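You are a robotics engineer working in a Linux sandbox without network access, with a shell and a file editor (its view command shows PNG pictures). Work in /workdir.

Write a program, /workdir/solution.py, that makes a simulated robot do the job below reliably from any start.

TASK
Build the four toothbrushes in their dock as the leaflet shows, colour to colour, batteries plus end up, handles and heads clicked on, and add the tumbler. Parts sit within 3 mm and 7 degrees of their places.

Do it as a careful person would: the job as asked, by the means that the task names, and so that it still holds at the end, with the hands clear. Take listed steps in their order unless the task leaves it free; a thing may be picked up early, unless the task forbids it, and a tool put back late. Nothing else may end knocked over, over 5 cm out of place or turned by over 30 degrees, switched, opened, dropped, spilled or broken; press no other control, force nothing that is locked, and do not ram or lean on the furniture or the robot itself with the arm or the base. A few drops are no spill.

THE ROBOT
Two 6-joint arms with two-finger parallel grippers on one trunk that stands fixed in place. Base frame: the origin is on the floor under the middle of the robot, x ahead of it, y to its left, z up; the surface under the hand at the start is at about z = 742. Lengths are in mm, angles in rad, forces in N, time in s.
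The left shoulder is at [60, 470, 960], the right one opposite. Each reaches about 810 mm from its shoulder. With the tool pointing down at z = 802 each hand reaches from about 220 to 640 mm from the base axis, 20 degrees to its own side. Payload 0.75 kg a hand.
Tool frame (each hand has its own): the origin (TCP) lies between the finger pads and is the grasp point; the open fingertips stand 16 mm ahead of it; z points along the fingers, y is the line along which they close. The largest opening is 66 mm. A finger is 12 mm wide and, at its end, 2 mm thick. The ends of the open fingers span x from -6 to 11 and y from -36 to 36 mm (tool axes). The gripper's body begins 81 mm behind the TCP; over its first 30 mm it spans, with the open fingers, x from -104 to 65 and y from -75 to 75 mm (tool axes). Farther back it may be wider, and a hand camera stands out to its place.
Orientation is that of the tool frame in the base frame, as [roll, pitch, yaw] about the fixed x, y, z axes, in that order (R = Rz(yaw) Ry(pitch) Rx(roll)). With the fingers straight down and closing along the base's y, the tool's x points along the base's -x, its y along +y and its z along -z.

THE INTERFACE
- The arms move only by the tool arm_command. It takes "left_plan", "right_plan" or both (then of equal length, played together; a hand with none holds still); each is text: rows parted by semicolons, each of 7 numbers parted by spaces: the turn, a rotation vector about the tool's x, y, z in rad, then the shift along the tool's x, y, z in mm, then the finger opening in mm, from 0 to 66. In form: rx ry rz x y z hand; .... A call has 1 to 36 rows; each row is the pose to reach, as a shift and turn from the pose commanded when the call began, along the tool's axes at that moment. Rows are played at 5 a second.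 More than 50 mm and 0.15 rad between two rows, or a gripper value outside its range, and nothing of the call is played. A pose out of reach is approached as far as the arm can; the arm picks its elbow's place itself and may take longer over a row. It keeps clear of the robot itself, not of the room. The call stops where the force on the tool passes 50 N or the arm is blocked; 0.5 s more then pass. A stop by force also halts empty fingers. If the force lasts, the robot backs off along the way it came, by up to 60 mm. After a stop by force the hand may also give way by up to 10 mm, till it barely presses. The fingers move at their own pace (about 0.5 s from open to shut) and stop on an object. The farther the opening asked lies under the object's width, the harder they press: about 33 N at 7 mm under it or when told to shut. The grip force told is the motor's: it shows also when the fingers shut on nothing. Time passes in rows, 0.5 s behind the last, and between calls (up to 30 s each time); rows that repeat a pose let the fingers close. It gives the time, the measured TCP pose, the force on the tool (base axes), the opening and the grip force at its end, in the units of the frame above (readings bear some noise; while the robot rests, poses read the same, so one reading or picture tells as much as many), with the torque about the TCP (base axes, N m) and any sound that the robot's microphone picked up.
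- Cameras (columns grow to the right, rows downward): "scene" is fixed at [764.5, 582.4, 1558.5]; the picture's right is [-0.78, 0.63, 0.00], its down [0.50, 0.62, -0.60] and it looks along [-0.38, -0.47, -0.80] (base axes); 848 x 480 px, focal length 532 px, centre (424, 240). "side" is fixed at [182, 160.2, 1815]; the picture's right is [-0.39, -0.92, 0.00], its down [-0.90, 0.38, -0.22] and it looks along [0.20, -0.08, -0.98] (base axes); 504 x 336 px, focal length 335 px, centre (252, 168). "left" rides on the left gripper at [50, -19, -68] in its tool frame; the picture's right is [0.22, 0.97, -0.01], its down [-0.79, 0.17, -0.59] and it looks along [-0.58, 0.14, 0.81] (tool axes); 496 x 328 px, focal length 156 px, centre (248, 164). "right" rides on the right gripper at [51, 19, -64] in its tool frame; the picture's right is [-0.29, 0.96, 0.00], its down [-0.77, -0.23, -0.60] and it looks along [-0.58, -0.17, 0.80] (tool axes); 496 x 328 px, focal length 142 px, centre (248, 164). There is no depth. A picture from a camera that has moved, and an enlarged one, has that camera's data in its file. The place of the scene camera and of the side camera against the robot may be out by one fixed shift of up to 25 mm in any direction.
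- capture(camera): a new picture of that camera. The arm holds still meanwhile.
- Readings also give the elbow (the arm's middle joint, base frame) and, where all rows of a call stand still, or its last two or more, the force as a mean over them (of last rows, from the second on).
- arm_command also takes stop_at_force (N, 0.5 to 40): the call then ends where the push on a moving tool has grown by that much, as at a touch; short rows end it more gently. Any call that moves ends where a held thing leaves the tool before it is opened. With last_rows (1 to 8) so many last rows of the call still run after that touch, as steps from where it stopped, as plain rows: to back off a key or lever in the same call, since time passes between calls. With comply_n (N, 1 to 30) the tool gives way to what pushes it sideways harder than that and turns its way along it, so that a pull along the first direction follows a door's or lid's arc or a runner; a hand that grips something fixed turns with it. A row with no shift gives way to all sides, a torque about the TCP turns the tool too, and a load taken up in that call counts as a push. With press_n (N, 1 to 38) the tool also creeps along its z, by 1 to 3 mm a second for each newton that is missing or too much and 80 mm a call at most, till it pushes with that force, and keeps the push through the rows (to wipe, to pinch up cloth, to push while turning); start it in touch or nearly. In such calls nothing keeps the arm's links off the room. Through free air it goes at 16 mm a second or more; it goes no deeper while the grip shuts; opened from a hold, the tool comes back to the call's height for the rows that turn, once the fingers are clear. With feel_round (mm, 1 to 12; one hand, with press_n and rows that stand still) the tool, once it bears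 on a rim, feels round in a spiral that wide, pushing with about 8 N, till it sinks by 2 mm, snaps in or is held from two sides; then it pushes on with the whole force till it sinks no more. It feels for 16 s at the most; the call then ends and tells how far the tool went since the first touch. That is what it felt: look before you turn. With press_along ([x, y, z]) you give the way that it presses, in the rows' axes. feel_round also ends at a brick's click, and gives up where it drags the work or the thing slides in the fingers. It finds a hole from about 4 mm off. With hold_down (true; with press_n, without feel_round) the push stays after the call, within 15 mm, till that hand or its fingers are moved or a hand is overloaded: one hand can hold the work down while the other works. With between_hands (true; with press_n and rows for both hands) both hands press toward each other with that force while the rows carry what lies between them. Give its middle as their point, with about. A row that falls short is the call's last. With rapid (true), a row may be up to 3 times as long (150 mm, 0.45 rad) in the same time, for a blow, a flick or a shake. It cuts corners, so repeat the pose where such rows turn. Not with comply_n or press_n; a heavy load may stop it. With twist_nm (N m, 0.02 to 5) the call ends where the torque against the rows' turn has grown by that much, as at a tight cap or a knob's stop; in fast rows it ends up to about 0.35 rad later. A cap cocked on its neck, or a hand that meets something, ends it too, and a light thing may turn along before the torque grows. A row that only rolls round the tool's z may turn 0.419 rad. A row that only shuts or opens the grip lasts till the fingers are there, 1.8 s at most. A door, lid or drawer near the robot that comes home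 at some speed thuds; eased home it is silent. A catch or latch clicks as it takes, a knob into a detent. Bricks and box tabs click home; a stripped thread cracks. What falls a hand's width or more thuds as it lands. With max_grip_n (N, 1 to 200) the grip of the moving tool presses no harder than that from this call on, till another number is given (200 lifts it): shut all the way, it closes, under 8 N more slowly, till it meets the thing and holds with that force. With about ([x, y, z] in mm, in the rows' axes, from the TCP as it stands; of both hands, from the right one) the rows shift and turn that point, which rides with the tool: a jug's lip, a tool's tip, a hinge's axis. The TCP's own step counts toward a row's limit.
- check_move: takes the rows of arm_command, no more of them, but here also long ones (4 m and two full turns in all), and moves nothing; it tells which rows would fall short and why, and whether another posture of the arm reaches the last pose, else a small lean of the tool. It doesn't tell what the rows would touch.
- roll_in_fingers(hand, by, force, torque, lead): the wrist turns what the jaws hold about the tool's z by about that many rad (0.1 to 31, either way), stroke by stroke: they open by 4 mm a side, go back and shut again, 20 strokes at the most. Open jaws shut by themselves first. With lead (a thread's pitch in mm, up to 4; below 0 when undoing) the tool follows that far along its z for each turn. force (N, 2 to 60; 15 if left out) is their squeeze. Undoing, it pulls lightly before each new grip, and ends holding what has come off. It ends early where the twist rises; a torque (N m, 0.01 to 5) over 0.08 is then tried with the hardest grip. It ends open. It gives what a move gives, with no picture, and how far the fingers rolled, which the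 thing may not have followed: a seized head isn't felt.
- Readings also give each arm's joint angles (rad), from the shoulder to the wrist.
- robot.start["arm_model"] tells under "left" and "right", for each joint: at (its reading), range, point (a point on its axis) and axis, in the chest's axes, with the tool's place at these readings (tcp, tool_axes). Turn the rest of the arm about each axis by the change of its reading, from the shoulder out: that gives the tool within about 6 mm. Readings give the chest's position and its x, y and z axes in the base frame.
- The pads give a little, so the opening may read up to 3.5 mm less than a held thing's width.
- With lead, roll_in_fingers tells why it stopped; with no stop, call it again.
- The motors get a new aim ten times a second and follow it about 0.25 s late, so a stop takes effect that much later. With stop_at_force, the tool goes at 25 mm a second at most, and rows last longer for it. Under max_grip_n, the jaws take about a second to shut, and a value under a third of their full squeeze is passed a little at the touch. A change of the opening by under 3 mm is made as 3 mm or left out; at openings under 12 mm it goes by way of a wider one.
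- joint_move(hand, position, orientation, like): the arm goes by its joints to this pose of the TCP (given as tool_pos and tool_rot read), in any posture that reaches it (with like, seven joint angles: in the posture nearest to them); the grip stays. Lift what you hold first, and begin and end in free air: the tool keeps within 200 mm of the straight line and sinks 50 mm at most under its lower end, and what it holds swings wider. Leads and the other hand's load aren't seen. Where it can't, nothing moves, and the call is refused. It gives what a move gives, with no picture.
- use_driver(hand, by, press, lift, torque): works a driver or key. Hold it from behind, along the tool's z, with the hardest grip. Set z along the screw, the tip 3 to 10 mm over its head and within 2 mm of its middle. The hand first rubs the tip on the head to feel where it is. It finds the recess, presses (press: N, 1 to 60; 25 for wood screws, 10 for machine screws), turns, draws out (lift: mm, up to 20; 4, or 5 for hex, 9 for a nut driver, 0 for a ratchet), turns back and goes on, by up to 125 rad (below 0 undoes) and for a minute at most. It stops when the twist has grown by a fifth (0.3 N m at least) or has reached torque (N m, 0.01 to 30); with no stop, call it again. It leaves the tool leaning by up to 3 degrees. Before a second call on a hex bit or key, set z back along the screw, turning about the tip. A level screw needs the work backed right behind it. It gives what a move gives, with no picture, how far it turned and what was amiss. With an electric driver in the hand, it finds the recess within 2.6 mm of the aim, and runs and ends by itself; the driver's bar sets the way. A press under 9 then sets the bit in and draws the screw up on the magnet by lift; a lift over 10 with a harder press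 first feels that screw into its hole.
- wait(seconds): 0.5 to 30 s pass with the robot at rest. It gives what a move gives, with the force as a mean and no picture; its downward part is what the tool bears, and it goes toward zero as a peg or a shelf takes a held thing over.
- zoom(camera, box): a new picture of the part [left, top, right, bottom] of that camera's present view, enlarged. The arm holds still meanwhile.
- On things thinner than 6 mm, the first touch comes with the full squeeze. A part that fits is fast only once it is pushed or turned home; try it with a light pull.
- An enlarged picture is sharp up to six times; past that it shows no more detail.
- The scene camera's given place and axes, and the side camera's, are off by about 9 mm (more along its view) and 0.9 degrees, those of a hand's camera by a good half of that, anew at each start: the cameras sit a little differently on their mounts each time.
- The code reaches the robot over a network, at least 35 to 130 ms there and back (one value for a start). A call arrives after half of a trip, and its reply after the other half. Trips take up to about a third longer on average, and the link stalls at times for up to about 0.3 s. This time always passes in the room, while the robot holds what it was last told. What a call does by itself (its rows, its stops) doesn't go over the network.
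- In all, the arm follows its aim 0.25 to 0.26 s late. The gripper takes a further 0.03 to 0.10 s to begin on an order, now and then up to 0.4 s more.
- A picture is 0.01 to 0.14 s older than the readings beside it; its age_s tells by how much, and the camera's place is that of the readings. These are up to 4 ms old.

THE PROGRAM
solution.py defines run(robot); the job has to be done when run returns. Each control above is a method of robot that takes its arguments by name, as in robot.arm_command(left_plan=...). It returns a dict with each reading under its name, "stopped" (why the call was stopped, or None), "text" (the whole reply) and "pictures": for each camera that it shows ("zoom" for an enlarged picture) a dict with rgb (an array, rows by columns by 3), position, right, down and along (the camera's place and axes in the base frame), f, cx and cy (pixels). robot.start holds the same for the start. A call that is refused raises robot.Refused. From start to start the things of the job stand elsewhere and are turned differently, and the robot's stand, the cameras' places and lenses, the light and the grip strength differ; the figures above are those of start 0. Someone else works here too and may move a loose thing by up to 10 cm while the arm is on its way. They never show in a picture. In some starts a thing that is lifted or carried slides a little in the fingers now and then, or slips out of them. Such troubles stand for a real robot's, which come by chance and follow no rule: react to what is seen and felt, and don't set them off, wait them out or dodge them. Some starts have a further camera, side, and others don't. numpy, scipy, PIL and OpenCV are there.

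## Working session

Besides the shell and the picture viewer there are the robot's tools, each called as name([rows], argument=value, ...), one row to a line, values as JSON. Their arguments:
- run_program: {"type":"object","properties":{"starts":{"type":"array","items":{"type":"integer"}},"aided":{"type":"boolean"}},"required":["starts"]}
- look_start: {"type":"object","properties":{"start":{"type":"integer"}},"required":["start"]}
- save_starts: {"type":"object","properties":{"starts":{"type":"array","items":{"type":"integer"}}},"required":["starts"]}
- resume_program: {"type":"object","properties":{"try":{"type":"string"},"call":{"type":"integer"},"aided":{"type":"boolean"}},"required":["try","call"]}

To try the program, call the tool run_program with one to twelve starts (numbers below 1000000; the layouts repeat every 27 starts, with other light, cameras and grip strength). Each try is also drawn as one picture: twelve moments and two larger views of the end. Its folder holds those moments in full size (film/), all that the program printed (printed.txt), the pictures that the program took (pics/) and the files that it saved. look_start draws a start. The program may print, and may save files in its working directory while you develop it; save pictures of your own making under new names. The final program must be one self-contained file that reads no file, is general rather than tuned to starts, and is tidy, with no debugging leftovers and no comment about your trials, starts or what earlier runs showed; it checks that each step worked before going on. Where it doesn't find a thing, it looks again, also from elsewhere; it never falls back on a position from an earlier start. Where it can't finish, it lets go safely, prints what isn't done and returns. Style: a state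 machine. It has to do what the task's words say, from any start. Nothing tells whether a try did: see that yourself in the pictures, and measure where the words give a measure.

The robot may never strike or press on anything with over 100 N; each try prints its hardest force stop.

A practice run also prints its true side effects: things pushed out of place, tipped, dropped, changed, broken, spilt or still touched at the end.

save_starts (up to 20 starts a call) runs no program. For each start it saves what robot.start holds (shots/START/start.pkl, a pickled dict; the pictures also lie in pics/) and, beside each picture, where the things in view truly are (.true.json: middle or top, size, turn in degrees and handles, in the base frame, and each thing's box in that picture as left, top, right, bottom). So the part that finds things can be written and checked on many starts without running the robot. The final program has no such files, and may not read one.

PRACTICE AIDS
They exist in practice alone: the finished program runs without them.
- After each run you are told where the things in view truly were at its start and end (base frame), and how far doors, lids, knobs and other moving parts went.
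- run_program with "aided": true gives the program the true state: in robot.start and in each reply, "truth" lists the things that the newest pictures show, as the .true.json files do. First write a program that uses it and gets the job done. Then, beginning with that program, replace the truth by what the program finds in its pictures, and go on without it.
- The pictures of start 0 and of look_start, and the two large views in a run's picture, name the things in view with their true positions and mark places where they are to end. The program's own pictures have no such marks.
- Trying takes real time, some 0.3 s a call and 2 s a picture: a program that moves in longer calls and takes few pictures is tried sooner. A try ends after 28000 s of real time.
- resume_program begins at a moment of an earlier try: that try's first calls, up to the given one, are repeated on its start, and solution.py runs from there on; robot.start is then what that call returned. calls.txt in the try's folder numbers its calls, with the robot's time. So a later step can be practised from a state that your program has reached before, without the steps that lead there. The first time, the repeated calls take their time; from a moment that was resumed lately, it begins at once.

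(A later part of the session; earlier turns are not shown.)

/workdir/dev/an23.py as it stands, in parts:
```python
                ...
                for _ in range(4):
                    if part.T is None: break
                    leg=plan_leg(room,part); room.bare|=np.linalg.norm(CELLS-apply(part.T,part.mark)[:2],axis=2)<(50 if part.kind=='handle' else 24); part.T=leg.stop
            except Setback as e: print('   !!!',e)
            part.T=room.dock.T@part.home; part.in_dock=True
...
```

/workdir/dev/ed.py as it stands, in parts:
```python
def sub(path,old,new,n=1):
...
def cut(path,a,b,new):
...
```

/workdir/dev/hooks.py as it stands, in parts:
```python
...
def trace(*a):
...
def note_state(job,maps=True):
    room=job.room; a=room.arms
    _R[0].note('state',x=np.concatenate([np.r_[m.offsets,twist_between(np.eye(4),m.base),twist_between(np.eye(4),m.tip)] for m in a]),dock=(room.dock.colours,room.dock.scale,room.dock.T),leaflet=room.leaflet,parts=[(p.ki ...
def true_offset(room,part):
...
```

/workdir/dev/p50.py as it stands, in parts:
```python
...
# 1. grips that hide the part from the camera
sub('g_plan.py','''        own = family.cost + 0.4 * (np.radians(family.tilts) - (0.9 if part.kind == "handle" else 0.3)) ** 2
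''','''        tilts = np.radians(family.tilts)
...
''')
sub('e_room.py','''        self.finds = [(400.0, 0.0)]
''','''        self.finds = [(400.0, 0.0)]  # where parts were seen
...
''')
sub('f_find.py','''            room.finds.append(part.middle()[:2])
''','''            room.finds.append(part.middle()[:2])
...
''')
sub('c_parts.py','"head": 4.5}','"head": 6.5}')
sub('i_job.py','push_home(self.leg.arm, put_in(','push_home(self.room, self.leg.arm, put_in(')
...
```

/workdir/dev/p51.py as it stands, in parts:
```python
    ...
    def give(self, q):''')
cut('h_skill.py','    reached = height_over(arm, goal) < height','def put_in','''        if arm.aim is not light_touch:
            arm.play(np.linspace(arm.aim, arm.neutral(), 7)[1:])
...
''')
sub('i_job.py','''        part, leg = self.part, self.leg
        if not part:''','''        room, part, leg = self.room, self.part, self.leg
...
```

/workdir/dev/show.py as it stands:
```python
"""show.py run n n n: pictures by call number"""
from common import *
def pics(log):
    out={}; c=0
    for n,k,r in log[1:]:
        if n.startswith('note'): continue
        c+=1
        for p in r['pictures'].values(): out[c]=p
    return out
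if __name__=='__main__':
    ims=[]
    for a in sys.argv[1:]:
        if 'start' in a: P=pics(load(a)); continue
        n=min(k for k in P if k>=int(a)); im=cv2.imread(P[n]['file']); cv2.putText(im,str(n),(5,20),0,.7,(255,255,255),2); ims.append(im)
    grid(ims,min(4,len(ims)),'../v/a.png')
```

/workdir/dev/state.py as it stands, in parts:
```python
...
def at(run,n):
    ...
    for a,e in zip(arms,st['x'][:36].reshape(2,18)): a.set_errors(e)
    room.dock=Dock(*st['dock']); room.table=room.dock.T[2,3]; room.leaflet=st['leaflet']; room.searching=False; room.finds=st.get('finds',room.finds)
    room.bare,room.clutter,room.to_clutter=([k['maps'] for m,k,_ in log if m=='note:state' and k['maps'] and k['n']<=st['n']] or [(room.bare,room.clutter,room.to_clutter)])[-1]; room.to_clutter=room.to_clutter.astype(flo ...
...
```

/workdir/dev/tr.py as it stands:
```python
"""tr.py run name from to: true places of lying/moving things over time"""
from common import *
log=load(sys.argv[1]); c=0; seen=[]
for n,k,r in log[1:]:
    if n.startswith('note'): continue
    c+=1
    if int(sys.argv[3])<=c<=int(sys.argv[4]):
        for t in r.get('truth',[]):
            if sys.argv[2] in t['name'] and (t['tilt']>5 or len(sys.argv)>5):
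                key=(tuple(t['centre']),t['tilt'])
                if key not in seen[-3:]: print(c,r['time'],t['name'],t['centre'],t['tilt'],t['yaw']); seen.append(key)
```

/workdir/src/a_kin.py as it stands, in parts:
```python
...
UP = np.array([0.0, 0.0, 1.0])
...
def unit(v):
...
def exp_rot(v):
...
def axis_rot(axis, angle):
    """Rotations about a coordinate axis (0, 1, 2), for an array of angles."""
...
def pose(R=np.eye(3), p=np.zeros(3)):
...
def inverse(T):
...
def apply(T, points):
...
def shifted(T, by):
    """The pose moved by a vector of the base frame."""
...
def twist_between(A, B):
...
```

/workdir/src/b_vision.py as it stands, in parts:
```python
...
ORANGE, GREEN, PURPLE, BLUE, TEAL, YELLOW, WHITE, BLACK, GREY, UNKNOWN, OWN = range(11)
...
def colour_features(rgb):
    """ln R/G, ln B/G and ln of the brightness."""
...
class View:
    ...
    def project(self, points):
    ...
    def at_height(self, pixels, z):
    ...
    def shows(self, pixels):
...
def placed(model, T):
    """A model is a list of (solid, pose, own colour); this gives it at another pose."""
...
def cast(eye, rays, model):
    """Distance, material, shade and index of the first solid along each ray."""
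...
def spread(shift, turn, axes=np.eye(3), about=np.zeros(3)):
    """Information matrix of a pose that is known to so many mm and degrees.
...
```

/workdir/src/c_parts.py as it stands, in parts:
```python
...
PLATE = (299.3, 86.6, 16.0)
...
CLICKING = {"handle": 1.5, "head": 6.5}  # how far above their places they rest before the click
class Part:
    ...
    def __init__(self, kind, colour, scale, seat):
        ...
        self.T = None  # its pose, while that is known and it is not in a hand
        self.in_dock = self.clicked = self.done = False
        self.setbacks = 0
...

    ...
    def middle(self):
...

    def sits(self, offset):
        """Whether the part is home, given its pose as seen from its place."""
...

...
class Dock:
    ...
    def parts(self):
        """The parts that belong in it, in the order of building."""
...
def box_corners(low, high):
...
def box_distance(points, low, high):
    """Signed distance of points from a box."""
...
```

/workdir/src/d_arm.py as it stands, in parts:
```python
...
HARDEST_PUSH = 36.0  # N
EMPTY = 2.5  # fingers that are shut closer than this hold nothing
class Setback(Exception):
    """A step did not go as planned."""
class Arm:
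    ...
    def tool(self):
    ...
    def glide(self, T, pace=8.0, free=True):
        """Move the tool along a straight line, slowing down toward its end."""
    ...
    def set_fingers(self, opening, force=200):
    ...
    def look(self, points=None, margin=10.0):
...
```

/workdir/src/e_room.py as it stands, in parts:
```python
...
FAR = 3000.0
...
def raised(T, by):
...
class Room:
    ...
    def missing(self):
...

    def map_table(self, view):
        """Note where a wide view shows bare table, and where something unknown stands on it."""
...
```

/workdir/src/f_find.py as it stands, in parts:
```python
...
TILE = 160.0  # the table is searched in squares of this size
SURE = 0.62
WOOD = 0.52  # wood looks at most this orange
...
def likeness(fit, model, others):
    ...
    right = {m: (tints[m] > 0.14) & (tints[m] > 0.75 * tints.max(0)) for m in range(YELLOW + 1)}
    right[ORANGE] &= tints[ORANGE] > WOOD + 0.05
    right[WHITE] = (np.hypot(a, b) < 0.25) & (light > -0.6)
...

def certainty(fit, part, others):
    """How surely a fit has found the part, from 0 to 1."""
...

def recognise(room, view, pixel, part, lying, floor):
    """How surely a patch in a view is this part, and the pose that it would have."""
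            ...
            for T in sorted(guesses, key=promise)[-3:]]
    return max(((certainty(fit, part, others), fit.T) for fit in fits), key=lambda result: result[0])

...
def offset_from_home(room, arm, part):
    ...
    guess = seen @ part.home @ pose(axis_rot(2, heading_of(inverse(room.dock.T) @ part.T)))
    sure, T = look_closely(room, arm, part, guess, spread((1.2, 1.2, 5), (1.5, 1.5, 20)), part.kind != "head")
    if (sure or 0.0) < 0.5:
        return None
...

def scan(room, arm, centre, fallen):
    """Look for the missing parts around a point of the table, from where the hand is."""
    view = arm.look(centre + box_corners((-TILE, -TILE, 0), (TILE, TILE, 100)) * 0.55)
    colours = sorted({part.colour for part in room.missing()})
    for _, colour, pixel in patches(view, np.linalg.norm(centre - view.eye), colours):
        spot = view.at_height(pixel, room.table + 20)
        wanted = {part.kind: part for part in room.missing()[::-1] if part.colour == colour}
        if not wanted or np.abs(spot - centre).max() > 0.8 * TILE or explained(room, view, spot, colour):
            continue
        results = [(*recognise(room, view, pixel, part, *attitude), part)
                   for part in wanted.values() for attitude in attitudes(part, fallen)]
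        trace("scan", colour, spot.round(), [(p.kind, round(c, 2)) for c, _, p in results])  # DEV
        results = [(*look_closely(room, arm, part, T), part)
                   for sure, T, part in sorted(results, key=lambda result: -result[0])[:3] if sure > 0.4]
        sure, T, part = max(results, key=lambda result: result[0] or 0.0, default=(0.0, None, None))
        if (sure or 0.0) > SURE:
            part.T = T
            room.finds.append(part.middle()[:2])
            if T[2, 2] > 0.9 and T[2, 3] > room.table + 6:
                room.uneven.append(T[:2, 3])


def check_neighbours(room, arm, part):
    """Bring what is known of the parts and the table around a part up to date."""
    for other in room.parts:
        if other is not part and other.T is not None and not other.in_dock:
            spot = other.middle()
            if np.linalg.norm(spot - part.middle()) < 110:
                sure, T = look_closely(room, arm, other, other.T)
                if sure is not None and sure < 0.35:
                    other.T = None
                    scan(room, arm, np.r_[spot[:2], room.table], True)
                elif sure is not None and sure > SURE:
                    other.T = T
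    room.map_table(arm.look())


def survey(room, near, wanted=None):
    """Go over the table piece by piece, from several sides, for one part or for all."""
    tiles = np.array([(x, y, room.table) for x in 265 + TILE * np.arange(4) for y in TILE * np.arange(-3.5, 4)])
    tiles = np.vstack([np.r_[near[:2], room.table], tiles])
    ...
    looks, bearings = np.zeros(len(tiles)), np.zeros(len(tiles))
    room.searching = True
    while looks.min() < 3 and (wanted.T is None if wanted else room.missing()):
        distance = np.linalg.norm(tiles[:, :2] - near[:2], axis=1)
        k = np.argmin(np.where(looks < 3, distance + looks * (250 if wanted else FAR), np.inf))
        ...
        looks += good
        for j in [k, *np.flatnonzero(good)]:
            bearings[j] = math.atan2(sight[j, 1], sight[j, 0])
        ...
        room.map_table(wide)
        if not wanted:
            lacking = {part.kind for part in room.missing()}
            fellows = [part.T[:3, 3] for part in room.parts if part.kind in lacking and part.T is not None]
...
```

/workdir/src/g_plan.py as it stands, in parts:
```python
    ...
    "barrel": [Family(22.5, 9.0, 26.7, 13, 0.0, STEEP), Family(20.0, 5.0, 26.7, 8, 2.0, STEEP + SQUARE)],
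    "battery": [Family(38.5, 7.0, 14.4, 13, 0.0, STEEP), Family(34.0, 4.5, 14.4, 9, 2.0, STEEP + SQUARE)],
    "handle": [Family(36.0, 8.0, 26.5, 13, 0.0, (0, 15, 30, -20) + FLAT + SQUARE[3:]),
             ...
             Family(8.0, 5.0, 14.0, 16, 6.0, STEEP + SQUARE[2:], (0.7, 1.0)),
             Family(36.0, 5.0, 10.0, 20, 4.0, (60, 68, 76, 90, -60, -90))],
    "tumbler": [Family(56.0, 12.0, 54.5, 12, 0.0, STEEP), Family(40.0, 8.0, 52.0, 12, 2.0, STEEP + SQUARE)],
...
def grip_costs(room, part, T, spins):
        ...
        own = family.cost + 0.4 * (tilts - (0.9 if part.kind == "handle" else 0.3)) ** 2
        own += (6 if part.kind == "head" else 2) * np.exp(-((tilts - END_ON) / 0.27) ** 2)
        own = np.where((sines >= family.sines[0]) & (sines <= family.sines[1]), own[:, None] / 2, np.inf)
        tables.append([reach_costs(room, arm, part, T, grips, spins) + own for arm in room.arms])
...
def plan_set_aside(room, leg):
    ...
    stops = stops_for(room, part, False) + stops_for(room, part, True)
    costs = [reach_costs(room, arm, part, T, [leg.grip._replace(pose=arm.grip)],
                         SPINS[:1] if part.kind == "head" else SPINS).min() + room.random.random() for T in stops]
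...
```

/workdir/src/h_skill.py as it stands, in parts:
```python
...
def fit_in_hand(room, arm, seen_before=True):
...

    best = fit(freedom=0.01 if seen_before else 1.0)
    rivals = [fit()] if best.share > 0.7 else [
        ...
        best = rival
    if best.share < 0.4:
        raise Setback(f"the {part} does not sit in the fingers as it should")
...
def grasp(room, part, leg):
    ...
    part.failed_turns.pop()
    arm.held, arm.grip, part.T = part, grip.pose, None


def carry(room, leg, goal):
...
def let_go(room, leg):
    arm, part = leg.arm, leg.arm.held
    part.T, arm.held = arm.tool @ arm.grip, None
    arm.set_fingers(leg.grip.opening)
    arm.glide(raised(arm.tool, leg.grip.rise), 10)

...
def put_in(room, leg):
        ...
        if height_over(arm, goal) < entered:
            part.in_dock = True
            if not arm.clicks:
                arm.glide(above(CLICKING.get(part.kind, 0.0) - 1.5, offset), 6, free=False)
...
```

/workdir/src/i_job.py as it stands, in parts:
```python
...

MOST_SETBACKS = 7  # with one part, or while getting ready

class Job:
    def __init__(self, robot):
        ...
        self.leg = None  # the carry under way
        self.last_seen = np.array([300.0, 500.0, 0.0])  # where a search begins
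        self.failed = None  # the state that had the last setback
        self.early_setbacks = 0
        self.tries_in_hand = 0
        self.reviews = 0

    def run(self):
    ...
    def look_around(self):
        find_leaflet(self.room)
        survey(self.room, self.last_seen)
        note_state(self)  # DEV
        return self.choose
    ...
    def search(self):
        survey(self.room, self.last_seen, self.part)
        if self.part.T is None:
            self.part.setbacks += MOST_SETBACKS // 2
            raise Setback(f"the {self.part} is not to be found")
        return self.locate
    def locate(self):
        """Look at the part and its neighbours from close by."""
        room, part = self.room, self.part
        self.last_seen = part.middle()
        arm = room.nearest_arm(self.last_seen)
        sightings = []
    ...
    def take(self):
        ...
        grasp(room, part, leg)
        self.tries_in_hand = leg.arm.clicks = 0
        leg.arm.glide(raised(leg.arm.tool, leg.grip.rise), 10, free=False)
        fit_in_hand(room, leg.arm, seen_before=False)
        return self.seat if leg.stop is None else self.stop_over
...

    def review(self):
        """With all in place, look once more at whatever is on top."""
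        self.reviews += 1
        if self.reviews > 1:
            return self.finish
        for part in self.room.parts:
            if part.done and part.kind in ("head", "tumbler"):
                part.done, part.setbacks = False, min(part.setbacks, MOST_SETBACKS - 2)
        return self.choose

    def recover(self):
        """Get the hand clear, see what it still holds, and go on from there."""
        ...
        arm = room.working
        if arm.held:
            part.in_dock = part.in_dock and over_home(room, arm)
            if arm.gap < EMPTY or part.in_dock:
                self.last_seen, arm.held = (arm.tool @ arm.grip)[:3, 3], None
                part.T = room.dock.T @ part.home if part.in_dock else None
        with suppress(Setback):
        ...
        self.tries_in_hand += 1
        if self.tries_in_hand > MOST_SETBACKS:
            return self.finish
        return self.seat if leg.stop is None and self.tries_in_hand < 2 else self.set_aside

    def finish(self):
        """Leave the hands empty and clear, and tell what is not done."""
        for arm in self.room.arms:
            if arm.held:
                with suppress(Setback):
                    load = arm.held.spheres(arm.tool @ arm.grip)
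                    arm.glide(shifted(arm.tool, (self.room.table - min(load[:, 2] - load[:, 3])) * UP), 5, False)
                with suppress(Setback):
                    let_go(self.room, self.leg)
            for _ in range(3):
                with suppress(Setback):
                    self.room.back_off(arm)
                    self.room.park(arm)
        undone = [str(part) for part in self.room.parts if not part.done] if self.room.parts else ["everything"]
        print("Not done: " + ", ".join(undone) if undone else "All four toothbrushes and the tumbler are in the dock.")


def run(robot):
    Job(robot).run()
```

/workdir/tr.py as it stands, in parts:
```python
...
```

View /workdir/v/a.png

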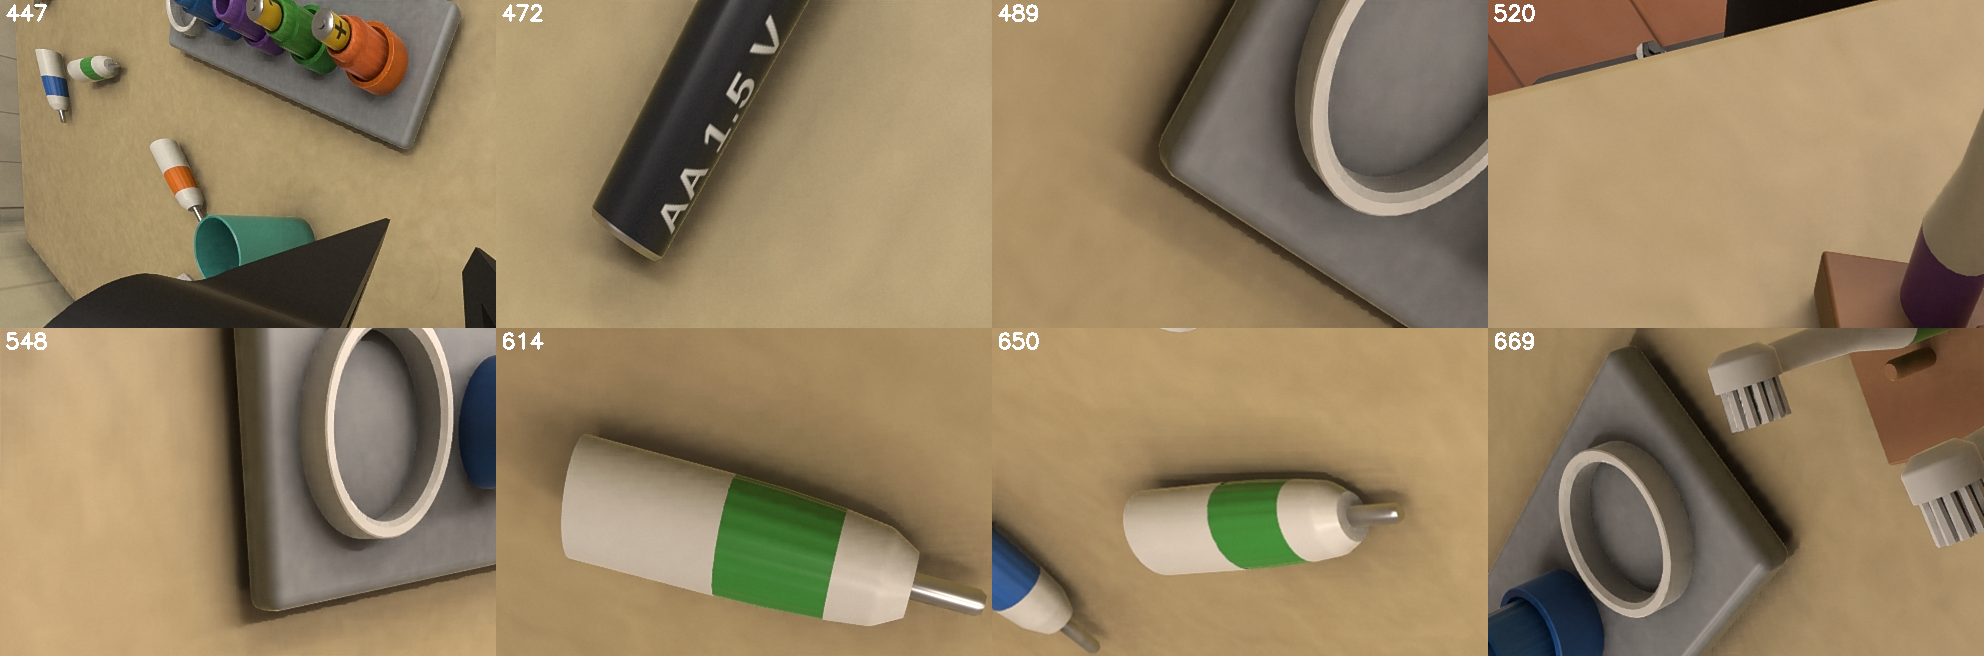

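```bash
cd /workdir/dev && cat > p52.py <<'E'
from ed import *
# grips
sub('g_plan.py','''        own += (6 if part.kind == "head" else 2) * np.exp(-((tilts - END_ON) / 0.27) ** 2)
''','''        own += (1 if part.kind == "tumbler" else 6) * (np.abs(tilts - END_ON) < 0.4)
''')
sub('g_plan.py','''Family(34.0, 4.5, 14.4, 9, 2.0, STEEP + SQUARE)],''','''Family(34.0, 4.0, 14.4, 9, 2.0, STEEP + SQUARE),
                Family(37.5, 2.0, 14.4, 9, 2.5, (44, 52, 60, 68, -58))],''')
sub('g_plan.py','''Family(36.0, 5.0, 10.0, 20, 4.0, (60, 68, 76, 90, -60, -90))],''','''Family(36.0, 3.0, 10.0, 20, 4.0, (52, 60, 68, 76, 90, -60, -90))],''')
cut('g_plan.py','    costs = [reach_costs(room, arm, part, T, [leg.grip._replace(pose=arm.grip)],',None,'''    grips = [leg.grip._replace(pose=arm.grip)]
    costs = np.array([reach_costs(room, arm, part, T, grips, SPINS)[0] + (T[2, 2] < 0.9) + room.random.random()
                      for T in stops])
    if not np.isfinite(costs.min(initial=np.inf)):
        raise Setback(f"there is no room to set the {part} down")
    k, spin = np.unravel_index(costs.argmin(), costs.shape)
    return leg._replace(stop=stops[k] @ pose(axis_rot(2, SPINS[spin])))
''')
# in hand
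cut('h_skill.py','    best = fit(freedom=0.01','    if best.share < 0.4:','''    def merit(fit):
        """The farther a part seems to have moved, the more edges must speak for it."""
        moved = np.linalg.norm(part.spheres(fit.T) - part.spheres(tool @ arm.grip), axis=1).max()
        return fit.count * (1.3 - 0.3 / max(fit.share, 0.1)) - 7 * math.sqrt(moved)

    fits = [fit(), fit(freedom=0.01)] if seen_before else [fit()]
    if fits[-1].share < 0.7:
        fits += [fit(slide, swing) for slide in (0, 4, 9, -4) for swing in np.linspace(-0.9, 0.9, 11)]
    best = max(fits, key=merit)
    trace("  inhand", fits[seen_before].share, fits[seen_before].count, best.share, twist_between(tool @ arm.grip, best.T) * [1, 1, 1, 57, 57, 57], best.count, "gap", arm.gap)  # DEV
''')
sub('h_skill.py','''    arm.held, arm.grip, part.T = part, grip.pose, None

''','''    arm.held, arm.grip, arm.clicks = part, grip.pose, 0
    part.T, part.in_dock = None, False


def lift(room, leg):
    """Lift a part that was just taken. One that stands on a peg may jam and bring its rack along."""
    arm, part, start = leg.arm, leg.arm.held, leg.arm.tool
    T = start @ arm.grip
    foot = T[:3, 3]
    if T[2, 2] < 0.9 or foot[2] < room.table + 6:
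        arm.glide(raised(start, leg.grip.rise), 10, free=False)
        return
    around = foot + [(x, y, 0) for x in range(-40, 41, 2) for y in range(-40, 41, 2) if 12 < math.hypot(x, y) < 40]
    before = arm.look(around)
    pegs = np.array([*room.uneven, foot[:2]]) - foot[:2]
    inward = np.r_[unit(pegs[np.linalg.norm(pegs, axis=1) < 200].sum(0)), 0]
    lean = exp_rot(min(0.02 + 0.02 * part.setbacks, 0.07) * np.cross(UP, inward))
    leaning = pose(lean, foot - lean @ foot) @ start
    arm.glide(raised(leaning, 4), 3, free=False)
    arm.glide(raised(leaning, leg.grip.rise), 8, free=False)
    way = apply(arm.tool, arm.grip[:3, 3]) - foot
    after = arm.look(np.vstack([around, around + way]))
    places = [(before, around)] + [(after, around + share * way) for share in np.linspace(-0.1, 1.1, 13)]
    rgb = np.array([view.colours(view.project(points)[None])[0] for view, points in places])
    shown = np.array([view.shows(view.project(points)) & np.isinf(
        cast(view.eye, unit(points - view.eye), placed(part.model, view.T @ inverse(arm.mount) @ arm.grip))[0])
        for view, points in places]).all(0)
    features = np.stack(colour_features(rgb[:, shown]), -1)
    changes = (features[1:] - features[0]).std(1).sum(1) if shown.sum() > 100 else np.zeros(1)
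    trace("  rack", shown.sum(), changes * 100)  # DEV
    if changes.min() < 0.7 * changes[:3].min():
        arm.glide(start, 6, free=False)
        let_go(room, leg)
        raise Setback(f"the {part} sticks to its peg")

''')
cut('h_skill.py','''            part.in_dock = True
            if not arm.clicks:''',None,'''            lowest = CLICKING.get(part.kind, 0.0) - 1.5
            for height in np.linspace(entered, lowest, int((entered - lowest) / 16) + 2)[1:]:
                if not arm.clicks:
                    arm.glide(above(height, offset), 6, free=False)
                if height_over(arm, goal) > height + 5:
                    break
            trace("  down", (arm.tool @ arm.grip)[:3, 3] - goal[:3, 3], arm.force)  # DEV
            return goal
    raise Setback(f"the {part} does not go in")


def over_home(room, arm):
    """Whether the held part is in its place, if not all the way down."""
    offset = inverse(room.dock.T @ arm.held.home) @ arm.tool @ arm.grip
    return np.hypot(*offset[:2, 3]) < 6 and offset[2, 3] < arm.held.depth - 2 and offset[2, 2] > 0.98


def push_home(room, arm, goal):
    """Push the held part home; if it does not get there, see that it has not been pushed off."""
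    part, clicking = arm.held, arm.held.kind in CLICKING
    push_down(arm, goal, *((-5, HARDEST_PUSH) if clicking else (1.5, 12)))
    part.clicked |= arm.clicks > 0
    if not (part.clicked if clicking else height_over(arm, goal) < 3):
        fit_in_hand(room, arm)
        if not over_home(room, arm):
            raise Setback(f"the {part} has come off")
    part.in_dock = True
''')
sub('h_skill.py','''    part.T, arm.held = arm.tool @ arm.grip, None
''','''    part.T, arm.held = arm.tool @ arm.grip, None
    part.last_seen = part.middle()
''')
sub('c_parts.py','''        self.in_dock = self.clicked''','''        self.last_seen = None
        self.in_dock = self.clicked''')
# finding
sub('f_find.py','SURE = 0.62','SURE = 0.66')
sub('f_find.py','tints[ORANGE] > WOOD + 0.05','tints[ORANGE] > WOOD')
cut('f_find.py','def certainty(','def recognise','''def certainty(room, fit, part, least):
    """How surely a fit has found a loose part, from 0 to 1; it should rest on at least so many edges."""
    if fit.count < least / 2 or room.overlap(part, fit.T) > 8:
        return 0.0
    return fit.share * min(1.0, likeness(fit, part.model, room.others(part)) / 0.55, fit.count / least)


''')
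sub('f_find.py','max(((certainty(fit, part, others), fit.T)','max(((certainty(room, fit, part, 22), fit.T)')
sub('f_find.py','certainty(fit, part, others)','certainty(room, fit, part, 55)',0)
sub('e_room.py','''    def map_table(self, view):''','''    def overlap(self, part, T):
        """How deep a part at that pose would reach into the dock or another part."""
        own, spheres, half = part.spheres(T), self.spheres([part]), np.array(PLATE) * (0.5, 0.5, 1) * self.dock.scale
        to_spheres = (np.linalg.norm(own[:, None, :3] - spheres[:, :3], axis=2) - spheres[:, 3]).min(1)
        to_plate = box_distance(apply(inverse(self.dock.T), own[:, :3]), -half, half)
        return (own[:, 3] - np.minimum(to_spheres + 2, to_plate)).max()

    def map_table(self, view):''')
sub('f_find.py','''spread((1.2, 1.2, 5), (1.5, 1.5, 20)), part.kind != "head")
    if (sure or 0.0) < 0.5:''','''spread((1.2, 1.2, 5), (1.5, 1.5, 20)), known=True)
    if (sure or 0.0) < 0.6:''')
cut('f_find.py','def scan(','def survey','''def scan(room, arm, centre, fallen):
    """Look for the missing parts around a point of the table; returns spots that need a better view."""
    view = arm.look(centre + box_corners((-TILE, -TILE, 0), (TILE, TILE, 100)) * 0.55)
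    colours = sorted({part.colour for part in room.missing()})
    doubtful = []
    for _, colour, pixel in patches(view, np.linalg.norm(centre - view.eye), colours):
        spot = view.at_height(pixel, room.table + 20)
        wanted = {part.kind: part for part in sorted(room.missing(), key=lambda part: -part.away_from(spot))
                  if part.colour == colour}
        if not wanted or np.abs(spot - centre).max() > 0.8 * TILE or explained(room, view, spot, colour):
            continue
        results = [(*recognise(room, view, pixel, part, *attitude), part)
                   for part in wanted.values() for attitude in attitudes(part, fallen)]
        trace("scan", colour, spot.round(), [(p.kind, round(c, 2)) for c, _, p in results])  # DEV
        results = [(*look_closely(room, arm, part, T), part)
                   for sure, T, part in sorted(results, key=lambda result: -result[0])[:3] if sure > 0.4]
        sure, T, part = max(results, key=lambda result: result[0] or 0.0, default=(0.0, None, None))
        if (sure or 0.0) > SURE:
            part.T = T
            part.last_seen = part.middle()
            room.finds.append(part.last_seen[:2])
            if T[2, 2] > 0.9 and T[2, 3] > room.table + 6:
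                room.uneven.append(T[:2, 3])
        elif any(sure is None or sure > 0.45 for sure, _, _ in results):
            doubtful.append(spot - 20 * UP)
    return doubtful


def check_neighbours(room, arm, part):
    """Bring what is known of the parts and the table around a part up to date."""
    for other in room.parts:
        if other is not part and other.T is not None and not other.in_dock:
            spot = other.middle()
            if np.linalg.norm(spot - part.middle()) < 110:
                sure, T = look_closely(room, arm, other, other.T, known=True)
                if sure is not None and sure < 0.35:
                    other.T = None
                    scan(room, arm, np.r_[spot[:2], room.table], True)
                elif sure is not None and sure > 0.8:
                    other.T = T
    room.map_table(arm.look())


''')
sub('c_parts.py','''    def sits(self, offset):''','''    def away_from(self, spot):
        return np.inf if self.last_seen is None else np.linalg.norm(self.last_seen - spot)

    def sits(self, offset):''')
cut('f_find.py','''    room.searching = True
    while looks''','        distance = np.linalg.norm(tiles[:, :2]','''    checked = [np.full(3, FAR)]

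    def unfinished():
        return wanted.T is None if wanted else room.missing()

    room.searching = True
    while looks.min() < 3 and unfinished():
''')
cut('f_find.py','        for j in [k, *np.flatnonzero(good)]:','        if not wanted:\n            lacking','''        doubtful = []
        for j in [k, *np.flatnonzero(good)]:
            bearings[j] = math.atan2(sight[j, 1], sight[j, 0])
            if unfinished():
                doubtful += scan(room, arm, tiles[j], bool(wanted) or least > 1)
        room.map_table(wide)
        for spot in doubtful:
            if unfinished() and np.linalg.norm(checked - spot, axis=1).min() > 40 and room.to_things(spot[None]) > 0:
                checked.append(spot)
                if room.view_from(arm, spot, (190, 300), (45, 62)):
                    scan(room, arm, spot, bool(wanted) or least > 1)
''')
# job
sub('i_job.py','''        self.last_seen = np.array([300.0, 500.0, 0.0])  # where a search begins
''','')
sub('i_job.py','''        survey(self.room, self.last_seen)
''','''        survey(self.room, self.room.arms[0].kin.shoulder + (240, 30, 0))
''')
sub('i_job.py','''        survey(self.room, self.last_seen, self.part)
''','''        room, part = self.room, self.part
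        survey(room, room.dock.T[:3, 3] if part.last_seen is None else part.last_seen, part)
''')
sub('i_job.py','''        if self.part.T is None:
            self.part.setbacks += MOST_SETBACKS // 2
            raise Setback(f"the {self.part} is not to be found")''','''        if part.T is None:
            part.setbacks += MOST_SETBACKS // 2
            raise Setback(f"the {part} is not to be found")''')
cut('i_job.py','        self.tries_in_hand = leg.arm.clicks = 0','        fit_in_hand(room, leg.arm, seen','''        self.tries_in_hand = 0
        lift(room, leg)
''')
sub('i_job.py','''        leg.arm.clicks = 0
''','''        self.tries_in_hand = 0
''')
cut('i_job.py','''        if arm.held:
            part.in_dock = part.in_dock and''','                part.T = room.dock.T @ part.home if','''        if arm.held:
            part.clicked |= arm.clicks > 0
            if arm.gap < EMPTY or part.clicked:
                part.in_dock, part.last_seen, arm.held = over_home(room, arm), arm.tool[:3, 3], None
''')
sub('i_job.py','self.last_seen','part.last_seen',0)
cut('i_job.py','    def review(self):','    def recover','''    def review(self):
        """At the end, look once more at whatever is on top, and try again what was given up."""
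        self.reviews += 1
        if self.reviews > 1:
            return self.finish
        for part in self.room.parts:
            part.done &= part.kind not in ("head", "tumbler")
            part.setbacks = min(part.setbacks, MOST_SETBACKS - 4)
        return self.choose

''')
cut('i_job.py','        if self.tries_in_hand > MOST_SETBACKS:','            for _ in range(3):','''        if self.tries_in_hand > MOST_SETBACKS:
            return self.finish
        return (self.seat if leg.stop is None and self.tries_in_hand < 2
                else self.set_aside if self.tries_in_hand < 5 else self.put_down_here)

    def put_down_here(self):
        """As a last resort, lower the held part where it is until something bears it."""
        arm, part = self.leg.arm, self.part
        with suppress(Setback):
            while arm.tool[2, 3] > self.room.table + 20:
                goal = shifted(arm.tool, -8 * UP)
                arm.glide(goal, 4, free=False)
                if arm.tool[2, 3] > goal[2, 3] + 4:
                    break
        let_go(self.room, self.leg)
        part.T = None
        return self.choose

    def finish(self):
        """Leave the hands empty and clear, and tell what is not done."""
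        for arm in self.room.arms:
            if arm.held:
                with suppress(Setback):
                    self.put_down_here()
''')
sub('i_job.py','MOST_SETBACKS = 7','MOST_SETBACKS = 9')
E
python p52.py && cat > inject.py <<'E'

# fault injection (dev): drop listed parts once, tilted, just after the lift
_lift=lift; _dropped=set()
def lift(room,leg):
    _lift(room,leg); arm=leg.arm; part=arm.held; k=room.parts.index(part)
    if k in DROPS and k not in _dropped:
        _dropped.add(k); trace('INJECT drop',part)
        rng=np.random.default_rng(int(abs(room.dock.T[0,3])*1000)+k)
        with suppress(Setback): arm.glide(arm.tool@pose(axis_rot(1,rng.choice([-1,1])*(.55 if part.kind in('barrel','tumbler') else .25))))
        arm.set_fingers(arm.gap+8)
        with suppress(Setback): arm.glide(shifted(arm.tool,25*UP))
        arm.set_fingers(0)
DROPS={1,4,5,6,9,13,16}
E
python build.py inject.py && grep -n "uneven" state.py hooks.py; sed -i 's/finds=list(room.finds),/finds=list(room.finds),uneven=list(room.uneven),/' hooks.py; sed -i "s/room.finds=st.get('finds',room.finds)/room.finds=st.get('finds',room.finds); room.uneven=st.get('uneven',room.uneven)/" state.py; python build.py inject.py
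```

```text
(no output)
```

run_program(starts=[0,1,4,29], aided=true)

```text
start 0: the program ran to its end; ended at 1367 s after 886 calls; force stops 0; side effects: none; picture: runs/016_start0/film.png
truly, at the start (base frame, mm): toothbrush dock middle [366.0, -22.0, 759.0], turned -81.0 degrees; orange battery barrel middle [258.0, 176.0, 764.0], turned 24.0 degrees; battery middle [618.0, 312.0, 768.0], turned -140.0 degrees; green battery barrel middle [312.0, 230.0, 764.0], turned -35.0 degrees; battery middle [366.0, 389.0, 768.0], turned 170.0 degrees; purple battery barrel middle [237.0, 447.0, 764.0], turned 21.0 degrees; battery middle [479.0, 9.0, 768.0], turned -65.0 degrees; blue battery barrel middle [570.0, 445.0, 764.0], turned 138.0 degrees; battery middle [398.0, 266.0, 768.0], turned 128.0 degrees; rinsing tumbler middle [474.0, 111.0, 780.0], turned 51.0 degrees; orange motor handle middle [484.0, -225.0, 754.0], turned -170.0 degrees; orange brush head middle [331.0, -275.0, 791.0], turned -109.0 degrees; green motor handle middle [560.0, -149.0, 754.0], turned -104.0 degrees; green brush head middle [330.0, -243.0, 791.0], turned -104.0 degrees; purple motor handle middle [555.0, -352.0, 754.0], turned 158.0 degrees; purple brush head middle [317.0, -355.0, 791.0], turned -110.0 degrees
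truly, at the end (base frame, mm): toothbrush dock middle [366.0, -22.0, 759.0], turned -81.0 degrees; orange battery barrel middle [350.0, 90.0, 781.0], turned 116.0 degrees; battery middle [350.0, 90.0, 792.0], turned 173.0 degrees; green battery barrel middle [358.0, 37.0, 781.0], turned -78.0 degrees; purple battery barrel middle [365.0, -16.0, 781.0], turned 68.0 degrees; battery middle [499.0, -5.0, 749.0], turned -124.0 degrees; blue battery barrel middle [373.0, -69.0, 781.0], turned 132.0 degrees; battery middle [366.0, -16.0, 792.0], turned 158.0 degrees; rinsing tumbler middle [382.0, -130.0, 797.0], turned -68.0 degrees; orange motor handle middle [350.0, 90.0, 844.0], turned -168.0 degrees; orange brush head middle [348.0, 90.0, 912.0], turned -80.0 degrees; green motor handle middle [358.0, 37.0, 844.0], turned -168.0 degrees; green brush head middle [356.0, 37.0, 912.0], turned -80.0 degrees; purple motor handle middle [365.0, -16.0, 844.0], turned -26.0 degrees; purple brush head middle [364.0, -16.0, 912.0], turned -80.0 degrees; blue motor handle middle [563.0, -58.0, 754.0], turned -134.0 degrees
Setback: the purple barrel has slipped out
Setback: the battery has slipped out
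Setback: no hand can bring the battery to its place
Setback: the battery has slipped out
Setback: the battery has slipped out
Setback: no hand can bring the battery to its place
Setback: no hand can bring the battery to its place
Setback: no hand can bring the battery to its place
Setback: no hand can bring the battery to its place
Setback: no hand can bring the battery to its place
Setback: no hand can bring the battery to its place
Setback: no hand can bring the battery to its place
Setback: the purple handle has slipped out
Setback: the purple head has slipped out
Setback: the tumbler has slipped out
Setback: no hand can bring the battery to its place
Setback: no hand can bring the battery to its place
Setback: no hand can bring the battery to its place
Setback: no hand can bring the battery to its place
Not done: battery, blue handle, blue head

start 1: the program ran to its end; ended at 2262 s after 1631 calls; force stops 0; side effects: none; picture: runs/016_start1/film.png
truly, at the start (base frame, mm): toothbrush dock middle [385.0, -59.0, 758.0], turned -103.0 degrees; orange battery barrel middle [466.0, 140.0, 763.0], turned 57.0 degrees; battery middle [388.0, 187.0, 766.0], turned 1.0 degrees; green battery barrel middle [351.0, 410.0, 763.0], turned 35.0 degrees; battery middle [629.0, 255.0, 766.0], turned -106.0 degrees; purple battery barrel middle [378.0, 327.0, 763.0], turned 49.0 degrees; battery middle [563.0, -4.0, 766.0], turned 174.0 degrees; blue battery barrel middle [483.0, 365.0, 763.0], turned -37.0 degrees; battery middle [336.0, 171.0, 766.0], turned -38.0 degrees; rinsing tumbler middle [524.0, -229.0, 778.0], turned 101.0 degrees; orange motor handle middle [442.0, -536.0, 754.0], turned -52.0 degrees; orange brush head middle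 [286.0, -325.0, 788.0], turned -62.0 degrees; green motor handle middle [606.0, -352.0, 754.0], turned -92.0 degrees; green brush head middle [269.0, -291.0, 788.0], turned -58.0 degrees; purple motor handle middle [516.0, -116.0, 754.0], turned 81.0 degrees; purple brush head middle [347.0, -356.0, 788.0], turned -65.0 degrees
truly, at the end (base frame, mm): toothbrush dock middle [384.0, -58.0, 758.0], turned -103.0 degrees; orange battery barrel middle [408.0, 43.0, 778.0], turned -43.0 degrees; green battery barrel middle [396.0, -6.0, 778.0], turned -103.0 degrees; purple battery barrel middle [386.0, -53.0, 778.0], turned 83.0 degrees; battery middle [563.0, -4.0, 766.0], turned 174.0 degrees; blue battery barrel middle [375.0, -100.0, 778.0], turned -163.0 degrees; rinsing tumbler middle [362.0, -156.0, 793.0], turned 116.0 degrees; orange motor handle middle [408.0, 43.0, 837.0], turned 179.0 degrees; green motor handle middle [396.0, -6.0, 837.0], turned -168.0 degrees; purple motor handle middle [516.0, -116.0, 754.0], turned 81.0 degrees; purple brush head middle [347.0, -356.0, 788.0], turned -65.0 degrees; blue motor handle middle [375.0, -100.0, 837.0], turned 156.0 degrees; peg board middle [319.0, -340.0, 756.0], turned -56.0 degrees
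Setback: the purple barrel has slipped out
Setback: the purple barrel is not in its place
Setback: the purple barrel is not to be found
Setback: the purple barrel is not to be found
Setback: the battery has slipped out
Setback: the battery has slipped out
Setback: the tumbler is no longer where it was
Setback: the tumbler is not seen where it was
Setback: the tumbler has slipped out
Setback: the purple barrel is not to be found
Not done: purple barrel, battery, purple handle, purple head

start 4: the program ran to its end; ended at 1752 s after 1018 calls; force stops 0; side effects: none; picture: runs/016_start4/film.png
truly, at the start (base frame, mm): toothbrush dock middle [359.0, -80.0, 761.0], turned -100.0 degrees; orange battery barrel middle [448.0, 338.0, 766.0], turned -82.0 degrees; battery middle [363.0, 281.0, 770.0], turned -9.0 degrees; green battery barrel middle [467.0, -106.0, 766.0], turned -118.0 degrees; battery middle [445.0, 279.0, 770.0], turned 168.0 degrees; purple battery barrel middle [555.0, 121.0, 766.0], turned -79.0 degrees; battery middle [524.0, -67.0, 770.0], turned 21.0 degrees; blue battery barrel middle [596.0, 311.0, 766.0], turned 102.0 degrees; battery middle [356.0, 246.0, 770.0], turned 174.0 degrees; rinsing tumbler middle [440.0, -209.0, 783.0], turned 89.0 degrees; orange motor handle middle [494.0, -323.0, 755.0], turned 1.0 degrees; orange brush head middle [231.0, -319.0, 794.0], turned -95.0 degrees; green motor handle middle [405.0, -444.0, 755.0], turned -136.0 degrees; green brush head middle [262.0, -410.0, 794.0], turned -45.0 degrees; purple motor handle middle [457.0, -1.0, 755.0], turned 28.0 degrees; purple brush head middle [236.0, -360.0, 794.0], turned -88.0 degrees
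truly, at the end (base frame, mm): toothbrush dock middle [359.0, -80.0, 761.0], turned -100.0 degrees; orange battery barrel middle [380.0, 36.0, 784.0], turned -106.0 degrees; green battery barrel middle [370.0, -19.0, 784.0], turned -61.0 degrees; purple battery barrel middle [360.0, -75.0, 784.0], turned -104.0 degrees; battery middle [351.0, -128.0, 796.0], turned -69.0 degrees; blue battery barrel middle [351.0, -128.0, 784.0], turned 137.0 degrees; rinsing tumbler middle [339.0, -194.0, 800.0], turned -101.0 degrees; orange motor handle middle [380.0, 36.0, 850.0], turned -178.0 degrees; orange brush head middle [378.0, 36.0, 921.0], turned -100.0 degrees; green motor handle middle [370.0, -19.0, 850.0], turned 173.0 degrees; green brush head middle [368.0, -18.0, 921.0], turned -100.0 degrees; purple motor handle middle [360.0, -75.0, 850.0], turned -157.0 degrees; purple brush head middle [223.0, -305.0, 763.0], turned -107.0 degrees; blue motor handle middle [351.0, -128.0, 850.0], turned 1.0 degrees; blue brush head middle [257.0, -202.0, 750.0], turned 159.0 degrees; peg board middle [233.0, -359.0, 757.0], turned -73.0 degrees
Setback: the purple barrel has slipped out
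Setback: the battery has slipped out
Setback: no hand can bring the battery to its place
Setback: the battery has slipped out
Setback: the battery has slipped out
Setback: no hand can bring the battery to its place
Setback: no hand can bring the battery to its place
Setback: no hand can bring the battery to its place
Setback: no hand can bring the battery to its place
Setback: no hand can bring the battery to its place
Setback: no hand can bring the battery to its place
Setback: no hand can bring the battery to its place
Setback: the purple handle has slipped out
Setback: the purple head has slipped out
Setback: no hand can bring the purple head to its place
Setback: no hand can bring the purple head to its place
Setback: no hand can bring the purple head to its place
Setback: no hand can bring the purple head to its place
Setback: no hand can bring the purple head to its place
Setback: no hand can bring the purple head to its place
Setback: no hand can bring the purple head to its place
Setback: no hand can bring the purple head to its place
Setback: the tumbler has slipped out
Setback: no hand can bring the blue head to its place
Setback: no hand can bring the blue head to its place
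Setback: no hand can bring the blue head to its place
Setback: no hand can bring the blue head to its place
Setback: no hand can bring the blue head to its place
Setback: no hand can bring the blue head to its place
Setback: no hand can bring the purple head to its place
Setback: no hand can bring the blue head to its place
Setback: no hand can bring the blue head to its place
Setback: no hand can bring the purple head to its place
Setback: no hand can bring the purple head to its place
Setback: no hand can bring the blue head to its place
Setback: no hand can bring the purple head to its place
Not done: blue head, purple head

start 29: the program ran to its end; ended at 1685 s after 1184 calls; force stops 0; side effects: none; picture: runs/016_start29/film.png
truly, at the start (base frame, mm): toothbrush dock middle [402.0, 121.0, 755.0], turned -170.0 degrees; orange battery barrel middle [226.0, 470.0, 759.0], turned -132.0 degrees; battery middle [202.0, 571.0, 762.0], turned 111.0 degrees; green battery barrel middle [565.0, 477.0, 759.0], turned 7.0 degrees; battery middle [548.0, 214.0, 762.0], turned 160.0 degrees; purple battery barrel middle [401.0, 263.0, 759.0], turned 73.0 degrees; battery middle [283.0, 296.0, 762.0], turned 58.0 degrees; blue battery barrel middle [448.0, 200.0, 759.0], turned 47.0 degrees; battery middle [257.0, 180.0, 762.0], turned -126.0 degrees; rinsing tumbler middle [280.0, 346.0, 774.0], turned -166.0 degrees; orange motor handle middle [464.0, -130.0, 749.0], turned 6.0 degrees; orange brush head middle [314.0, -191.0, 784.0], turned -92.0 degrees; green motor handle middle [535.0, 4.0, 750.0], turned -3.0 degrees; green brush head middle [317.0, -89.0, 784.0], turned -92.0 degrees; purple motor handle middle [480.0, 261.0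, 750.0], turned 128.0 degrees; purple brush head middle [315.0, -140.0, 784.0], turned -92.0 degrees
truly, at the end (base frame, mm): toothbrush dock middle [402.0, 121.0, 755.0], turned -170.0 degrees; orange battery barrel middle [502.0, 140.0, 774.0], turned 10.0 degrees; battery middle [200.0, 595.0, 745.0], turned -115.0 degrees; green battery barrel middle [454.0, 131.0, 774.0], turned 10.0 degrees; battery middle [502.0, 140.0, 784.0], turned 137.0 degrees; purple battery barrel middle [408.0, 122.0, 774.0], turned -177.0 degrees; battery middle [359.0, 112.0, 784.0], turned 178.0 degrees; blue battery barrel middle [360.0, 113.0, 774.0], turned 71.0 degrees; battery middle [455.0, 131.0, 784.0], turned 130.0 degrees; rinsing tumbler middle [305.0, 103.0, 788.0], turned 32.0 degrees; orange motor handle middle [502.0, 140.0, 831.0], turned 151.0 degrees; orange brush head middle [502.0, 141.0, 893.0], turned -169.0 degrees; green motor handle middle [454.0, 131.0, 831.0], turned 104.0 degrees; green brush head middle [454.0, 132.0, 892.0], turned -170.0 degrees; purple motor handle middle [480.0, 261.0, 750.0], turned 128.0 degrees; purple brush head middle [316.0, -140.0, 784.0], turned -92.0 degrees
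Setback: the purple barrel has slipped out
Setback: no hand can bring the purple barrel to its place
Setback: the battery has slipped out
Setback: the battery is not seen where it was
Setback: the battery has slipped out
Setback: no hand can bring the battery to its place
Setback: the battery has slipped out
Setback: the battery is no longer where it was
Setback: no hand can bring the battery to its place
Setback: no hand can bring the battery to its place
Setback: the battery is not seen where it was
Setback: the battery is no longer where it was
Setback: no hand can bring the battery to its place
Setback: no hand can bring the battery to its place
Setback: the battery is not seen where it was
Setback: the battery is not seen where it was
Setback: no hand can bring the battery to its place
Setback: no hand can bring the battery to its place
Setback: the battery is no longer where it was
Setback: no hand can bring the battery to its place
Setback: the tumbler has slipped out
Setback: no hand can bring the battery to its place
Setback: no hand can bring the battery to its place
Setback: no hand can bring the battery to its place
Setback: no hand can bring the battery to its place
Not done: battery, purple handle, purple head
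```

```bash
cd /workdir/runs; sed -i "s/r\['time'\]/r.get('time')/" ../dev/tr.py; grep -A36 "INJECT drop purple barrel" 016_start1/trace.txt | grep -v "STATE\|settle\|carry" | cut -c1-150; grep -h rack 016*/trace.txt | cut -c1-130; grep -h "plan battery\|plan.*barrel\|plan tumb" 016*/trace.txt | grep -v "grip (0, [0-9]*) lateral .* cost [12]\." | cut -c1-120
```

```text
[174] INJECT drop purple barrel
[178] SETBACK the purple barrel has slipped out
[183] scan 2 [344. 284. 763.] [('barrel', 0.28), ('barrel', 0.76), ('barrel', 0.54)]
[184]   close purple barrel 0.75 56 0.75 [-0.29 -0.09  0.43] 48.82
[185]   close purple barrel 0.68 49 0.61 [ 0.6  -0.19 -0.84] 49.04
[187]   close purple barrel 0.71 61 0.71 [0.49 0.42 0.05] 50.81
[189]   close purple barrel 0.65 62 0.65 [ 0.6  -1.4   1.24] -125.81
[191]   close purple barrel 0.40 55 0.40 [2.07 1.26 0.28] 49.22
[192]   hidden battery [0 0 0 0]
[193] plan purple barrel end 0 side 0 grip (0, 56) lateral -0.00 cost 2.19 0.80 direct 2.19
[196]   close purple barrel 0.58 56 0.58 [-0.86 -0.04 -1.6 ] 49.53
[199]   shut 23.50 24.24
[201]   inhand 0.61 46 0.74 [  4.44   0.4    1.43   0.96 -14.51   0.06] 56 gap 23.50
[204]   inhand 0.75 63 0.75 [-0. -0. -0.  0. -0.  0.] 63 gap 23.50
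[206]   inhand 0.71 58 0.71 [-0. -0. -0.  0.  0.  0.] 58 gap 23.50
[207]   dock 0.96 248 [-0.13 -0.07  0.01]
[209]   enter 0 [-0.44 -1.41 -3.34] [-1.7  1.6  5.3]
[210]   down [-0.18 -1.95  3.69] [-3.3  5.3  9.6]
[211]   push 4 [-0.02 -2.06  3.47] [-0.4  2.1 12.2] 0
[212]   push 8 [ 0.06 -1.98  3.28] [-1.3  3.7 19.4] 0
[213]   push 12 [ 0.03 -1.89  3.12] [-0.7  3.7 20.3] 0
[215]   inhand 0.70 35 0.70 [-0. -0. -0. -0.  0.  0.] 35 gap 23.50
[220]   see dock 0.93 279 [ 0.09 -0.48 -0.35 -0.13 -0.12 -0.07]
[221]   close purple barrel 0.34 35 0.00 [ 0.05 -0.14  2.44] -94.27
[223]   see dock 0.94 293 [-0.37  0.52 -0.49  0.02 -0.09 -0.02]
[224]   close purple barrel 0.30 31 0.00 [ 0.07 -0.11  2.57] -99.29
[226]   see dock 0.94 399 [-0.04 -0.5  -0.19 -0.18  0.01  0.14]
[612]   rack 975 [16.95 11.88 13.81 19.75 26.02 31.24 36.18 40.21 42.96 43.81 44.74 44.84 44.91]
[721]   rack 926 [44.96 47.45 50.23 52.95 53.95 54.89 55.54 55.17 56.18 58.19 59.29 59.03 59.3 ]
[766]   rack 558 [53.46 49.48 46.02 44.41 43.04 42.83 42.78 42.81 42.2  42.96 42.76 42.45 52.18]
[1143]   rack 1004 [21.27 18.19 20.15 24.67 29.76 35.79 40.84 43.43 45.36 46.62 47.54 48.35 48.94]
[1181]   rack 1009 [36.31 37.44 39.94 42.04 43.88 45.52 46.99 47.59 47.76 47.91 48.17 48.98 49.02]
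[1229]   rack 920 [19.42 18.42 23.62 30.56 37.42 42.22 45.09 47.22 48.11 48.71 48.6  48.48 48.78]
[963]   rack 990 [15.28 12.11 13.36 16.87 19.6  21.63 24.36 25.52 28.93 30.79 33.3  35.6  37.17]
[1005]   rack 985 [19.48 18.42 16.85 15.9  15.7  17.72 19.16 20.49 22.   23.51 26.01 27.32 29.22]
[1056]   rack 736 [27.85 23.45 21.06 26.22 31.14 34.22 36.91 39.96 41.64 42.32 41.44 42.03 42.42]
[613]   rack 898 [16.64 14.81 17.08 21.54 26.3  29.18 30.26 31.71 34.37 37.54 41.02 43.25 45.16]
[648]   rack 984 [14.52 15.01 15.86 18.38 20.23 22.83 24.6  26.07 27.49 28.66 29.98 30.63 31.5 ]
[854] plan battery end lying side 0 grip (1, -112) lateral 0.00 cost 16.76 4.13 direct inf
[879] plan battery end 0 side 0 grip (2, 60) lateral 0.00 cost 5.55 3.27 direct 5.55
[933] plan battery end lying side 0 grip (1, 120) lateral 0.00 cost 24.63 7.67 direct inf
[952] plan battery end 0 side 0 grip (2, 52) lateral -0.00 cost 4.77 2.72 direct 4.77
[1310] plan tumbler end lying side 1 grip (1, 105) lateral -0.00 cost 10.26 2.54 direct inf
[240] plan purple barrel end 0 side 0 grip (1, -48) lateral 0.26 cost 18.03 12.50 direct 18.03
[363] plan battery end 0 side 0 grip (1, 64) lateral -0.00 cost 8.71 6.56 direct 8.71
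[402] plan battery end 0 side 0 grip (2, 60) lateral -0.00 cost 4.76 2.50 direct 4.76
[530] plan battery end 0 side 0 grip (1, 64) lateral -0.00 cost 5.52 3.36 direct 5.52
[770] plan battery end 0 side 0 grip (1, 56) lateral -0.00 cost 4.96 2.95 direct 4.96
[782] plan battery end 0 side 0 grip (0, 56) lateral -0.00 cost 4.65 3.61 direct 4.65
[317] plan battery end 0 side 0 grip (2, 68) lateral 0.00 cost 5.69 2.62 direct 5.69
[883] plan battery end lying side 1 grip (1, 120) lateral -0.00 cost 17.72 4.52 direct inf
[903] plan battery end 0 side 0 grip (2, 60) lateral 0.00 cost 4.99 2.12 direct 4.99
```

```bash
cd /workdir/dev; python show.py 016_start1 184 187 201 221 016_start0 718 721 763 766; python tr.py 016_start1 "purple battery" 176 222 | head -5; cd ../runs; grep -A14 "plan battery end . side . grip (2\|plan battery end lying" 016_start0/trace.txt | grep "shut\|inhand\|settle\|enter\|SETB" | cut -c1-120 | head -20
```

```text
176 240.6 purple battery barrel [341.0, 283.0, 755.0] 90 -41.0
199 266.0 purple battery barrel [340.0, 283.0, 755.0] 90 -41.0
200 267.9 purple battery barrel [340.0, 283.0, 799.0] 90 -43.0
203 276.0 purple battery barrel [388.0, -54.0, 823.0] 164 85.0
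205 277.7 purple battery barrel [387.0, -53.0, 805.0] 164 85.0
```

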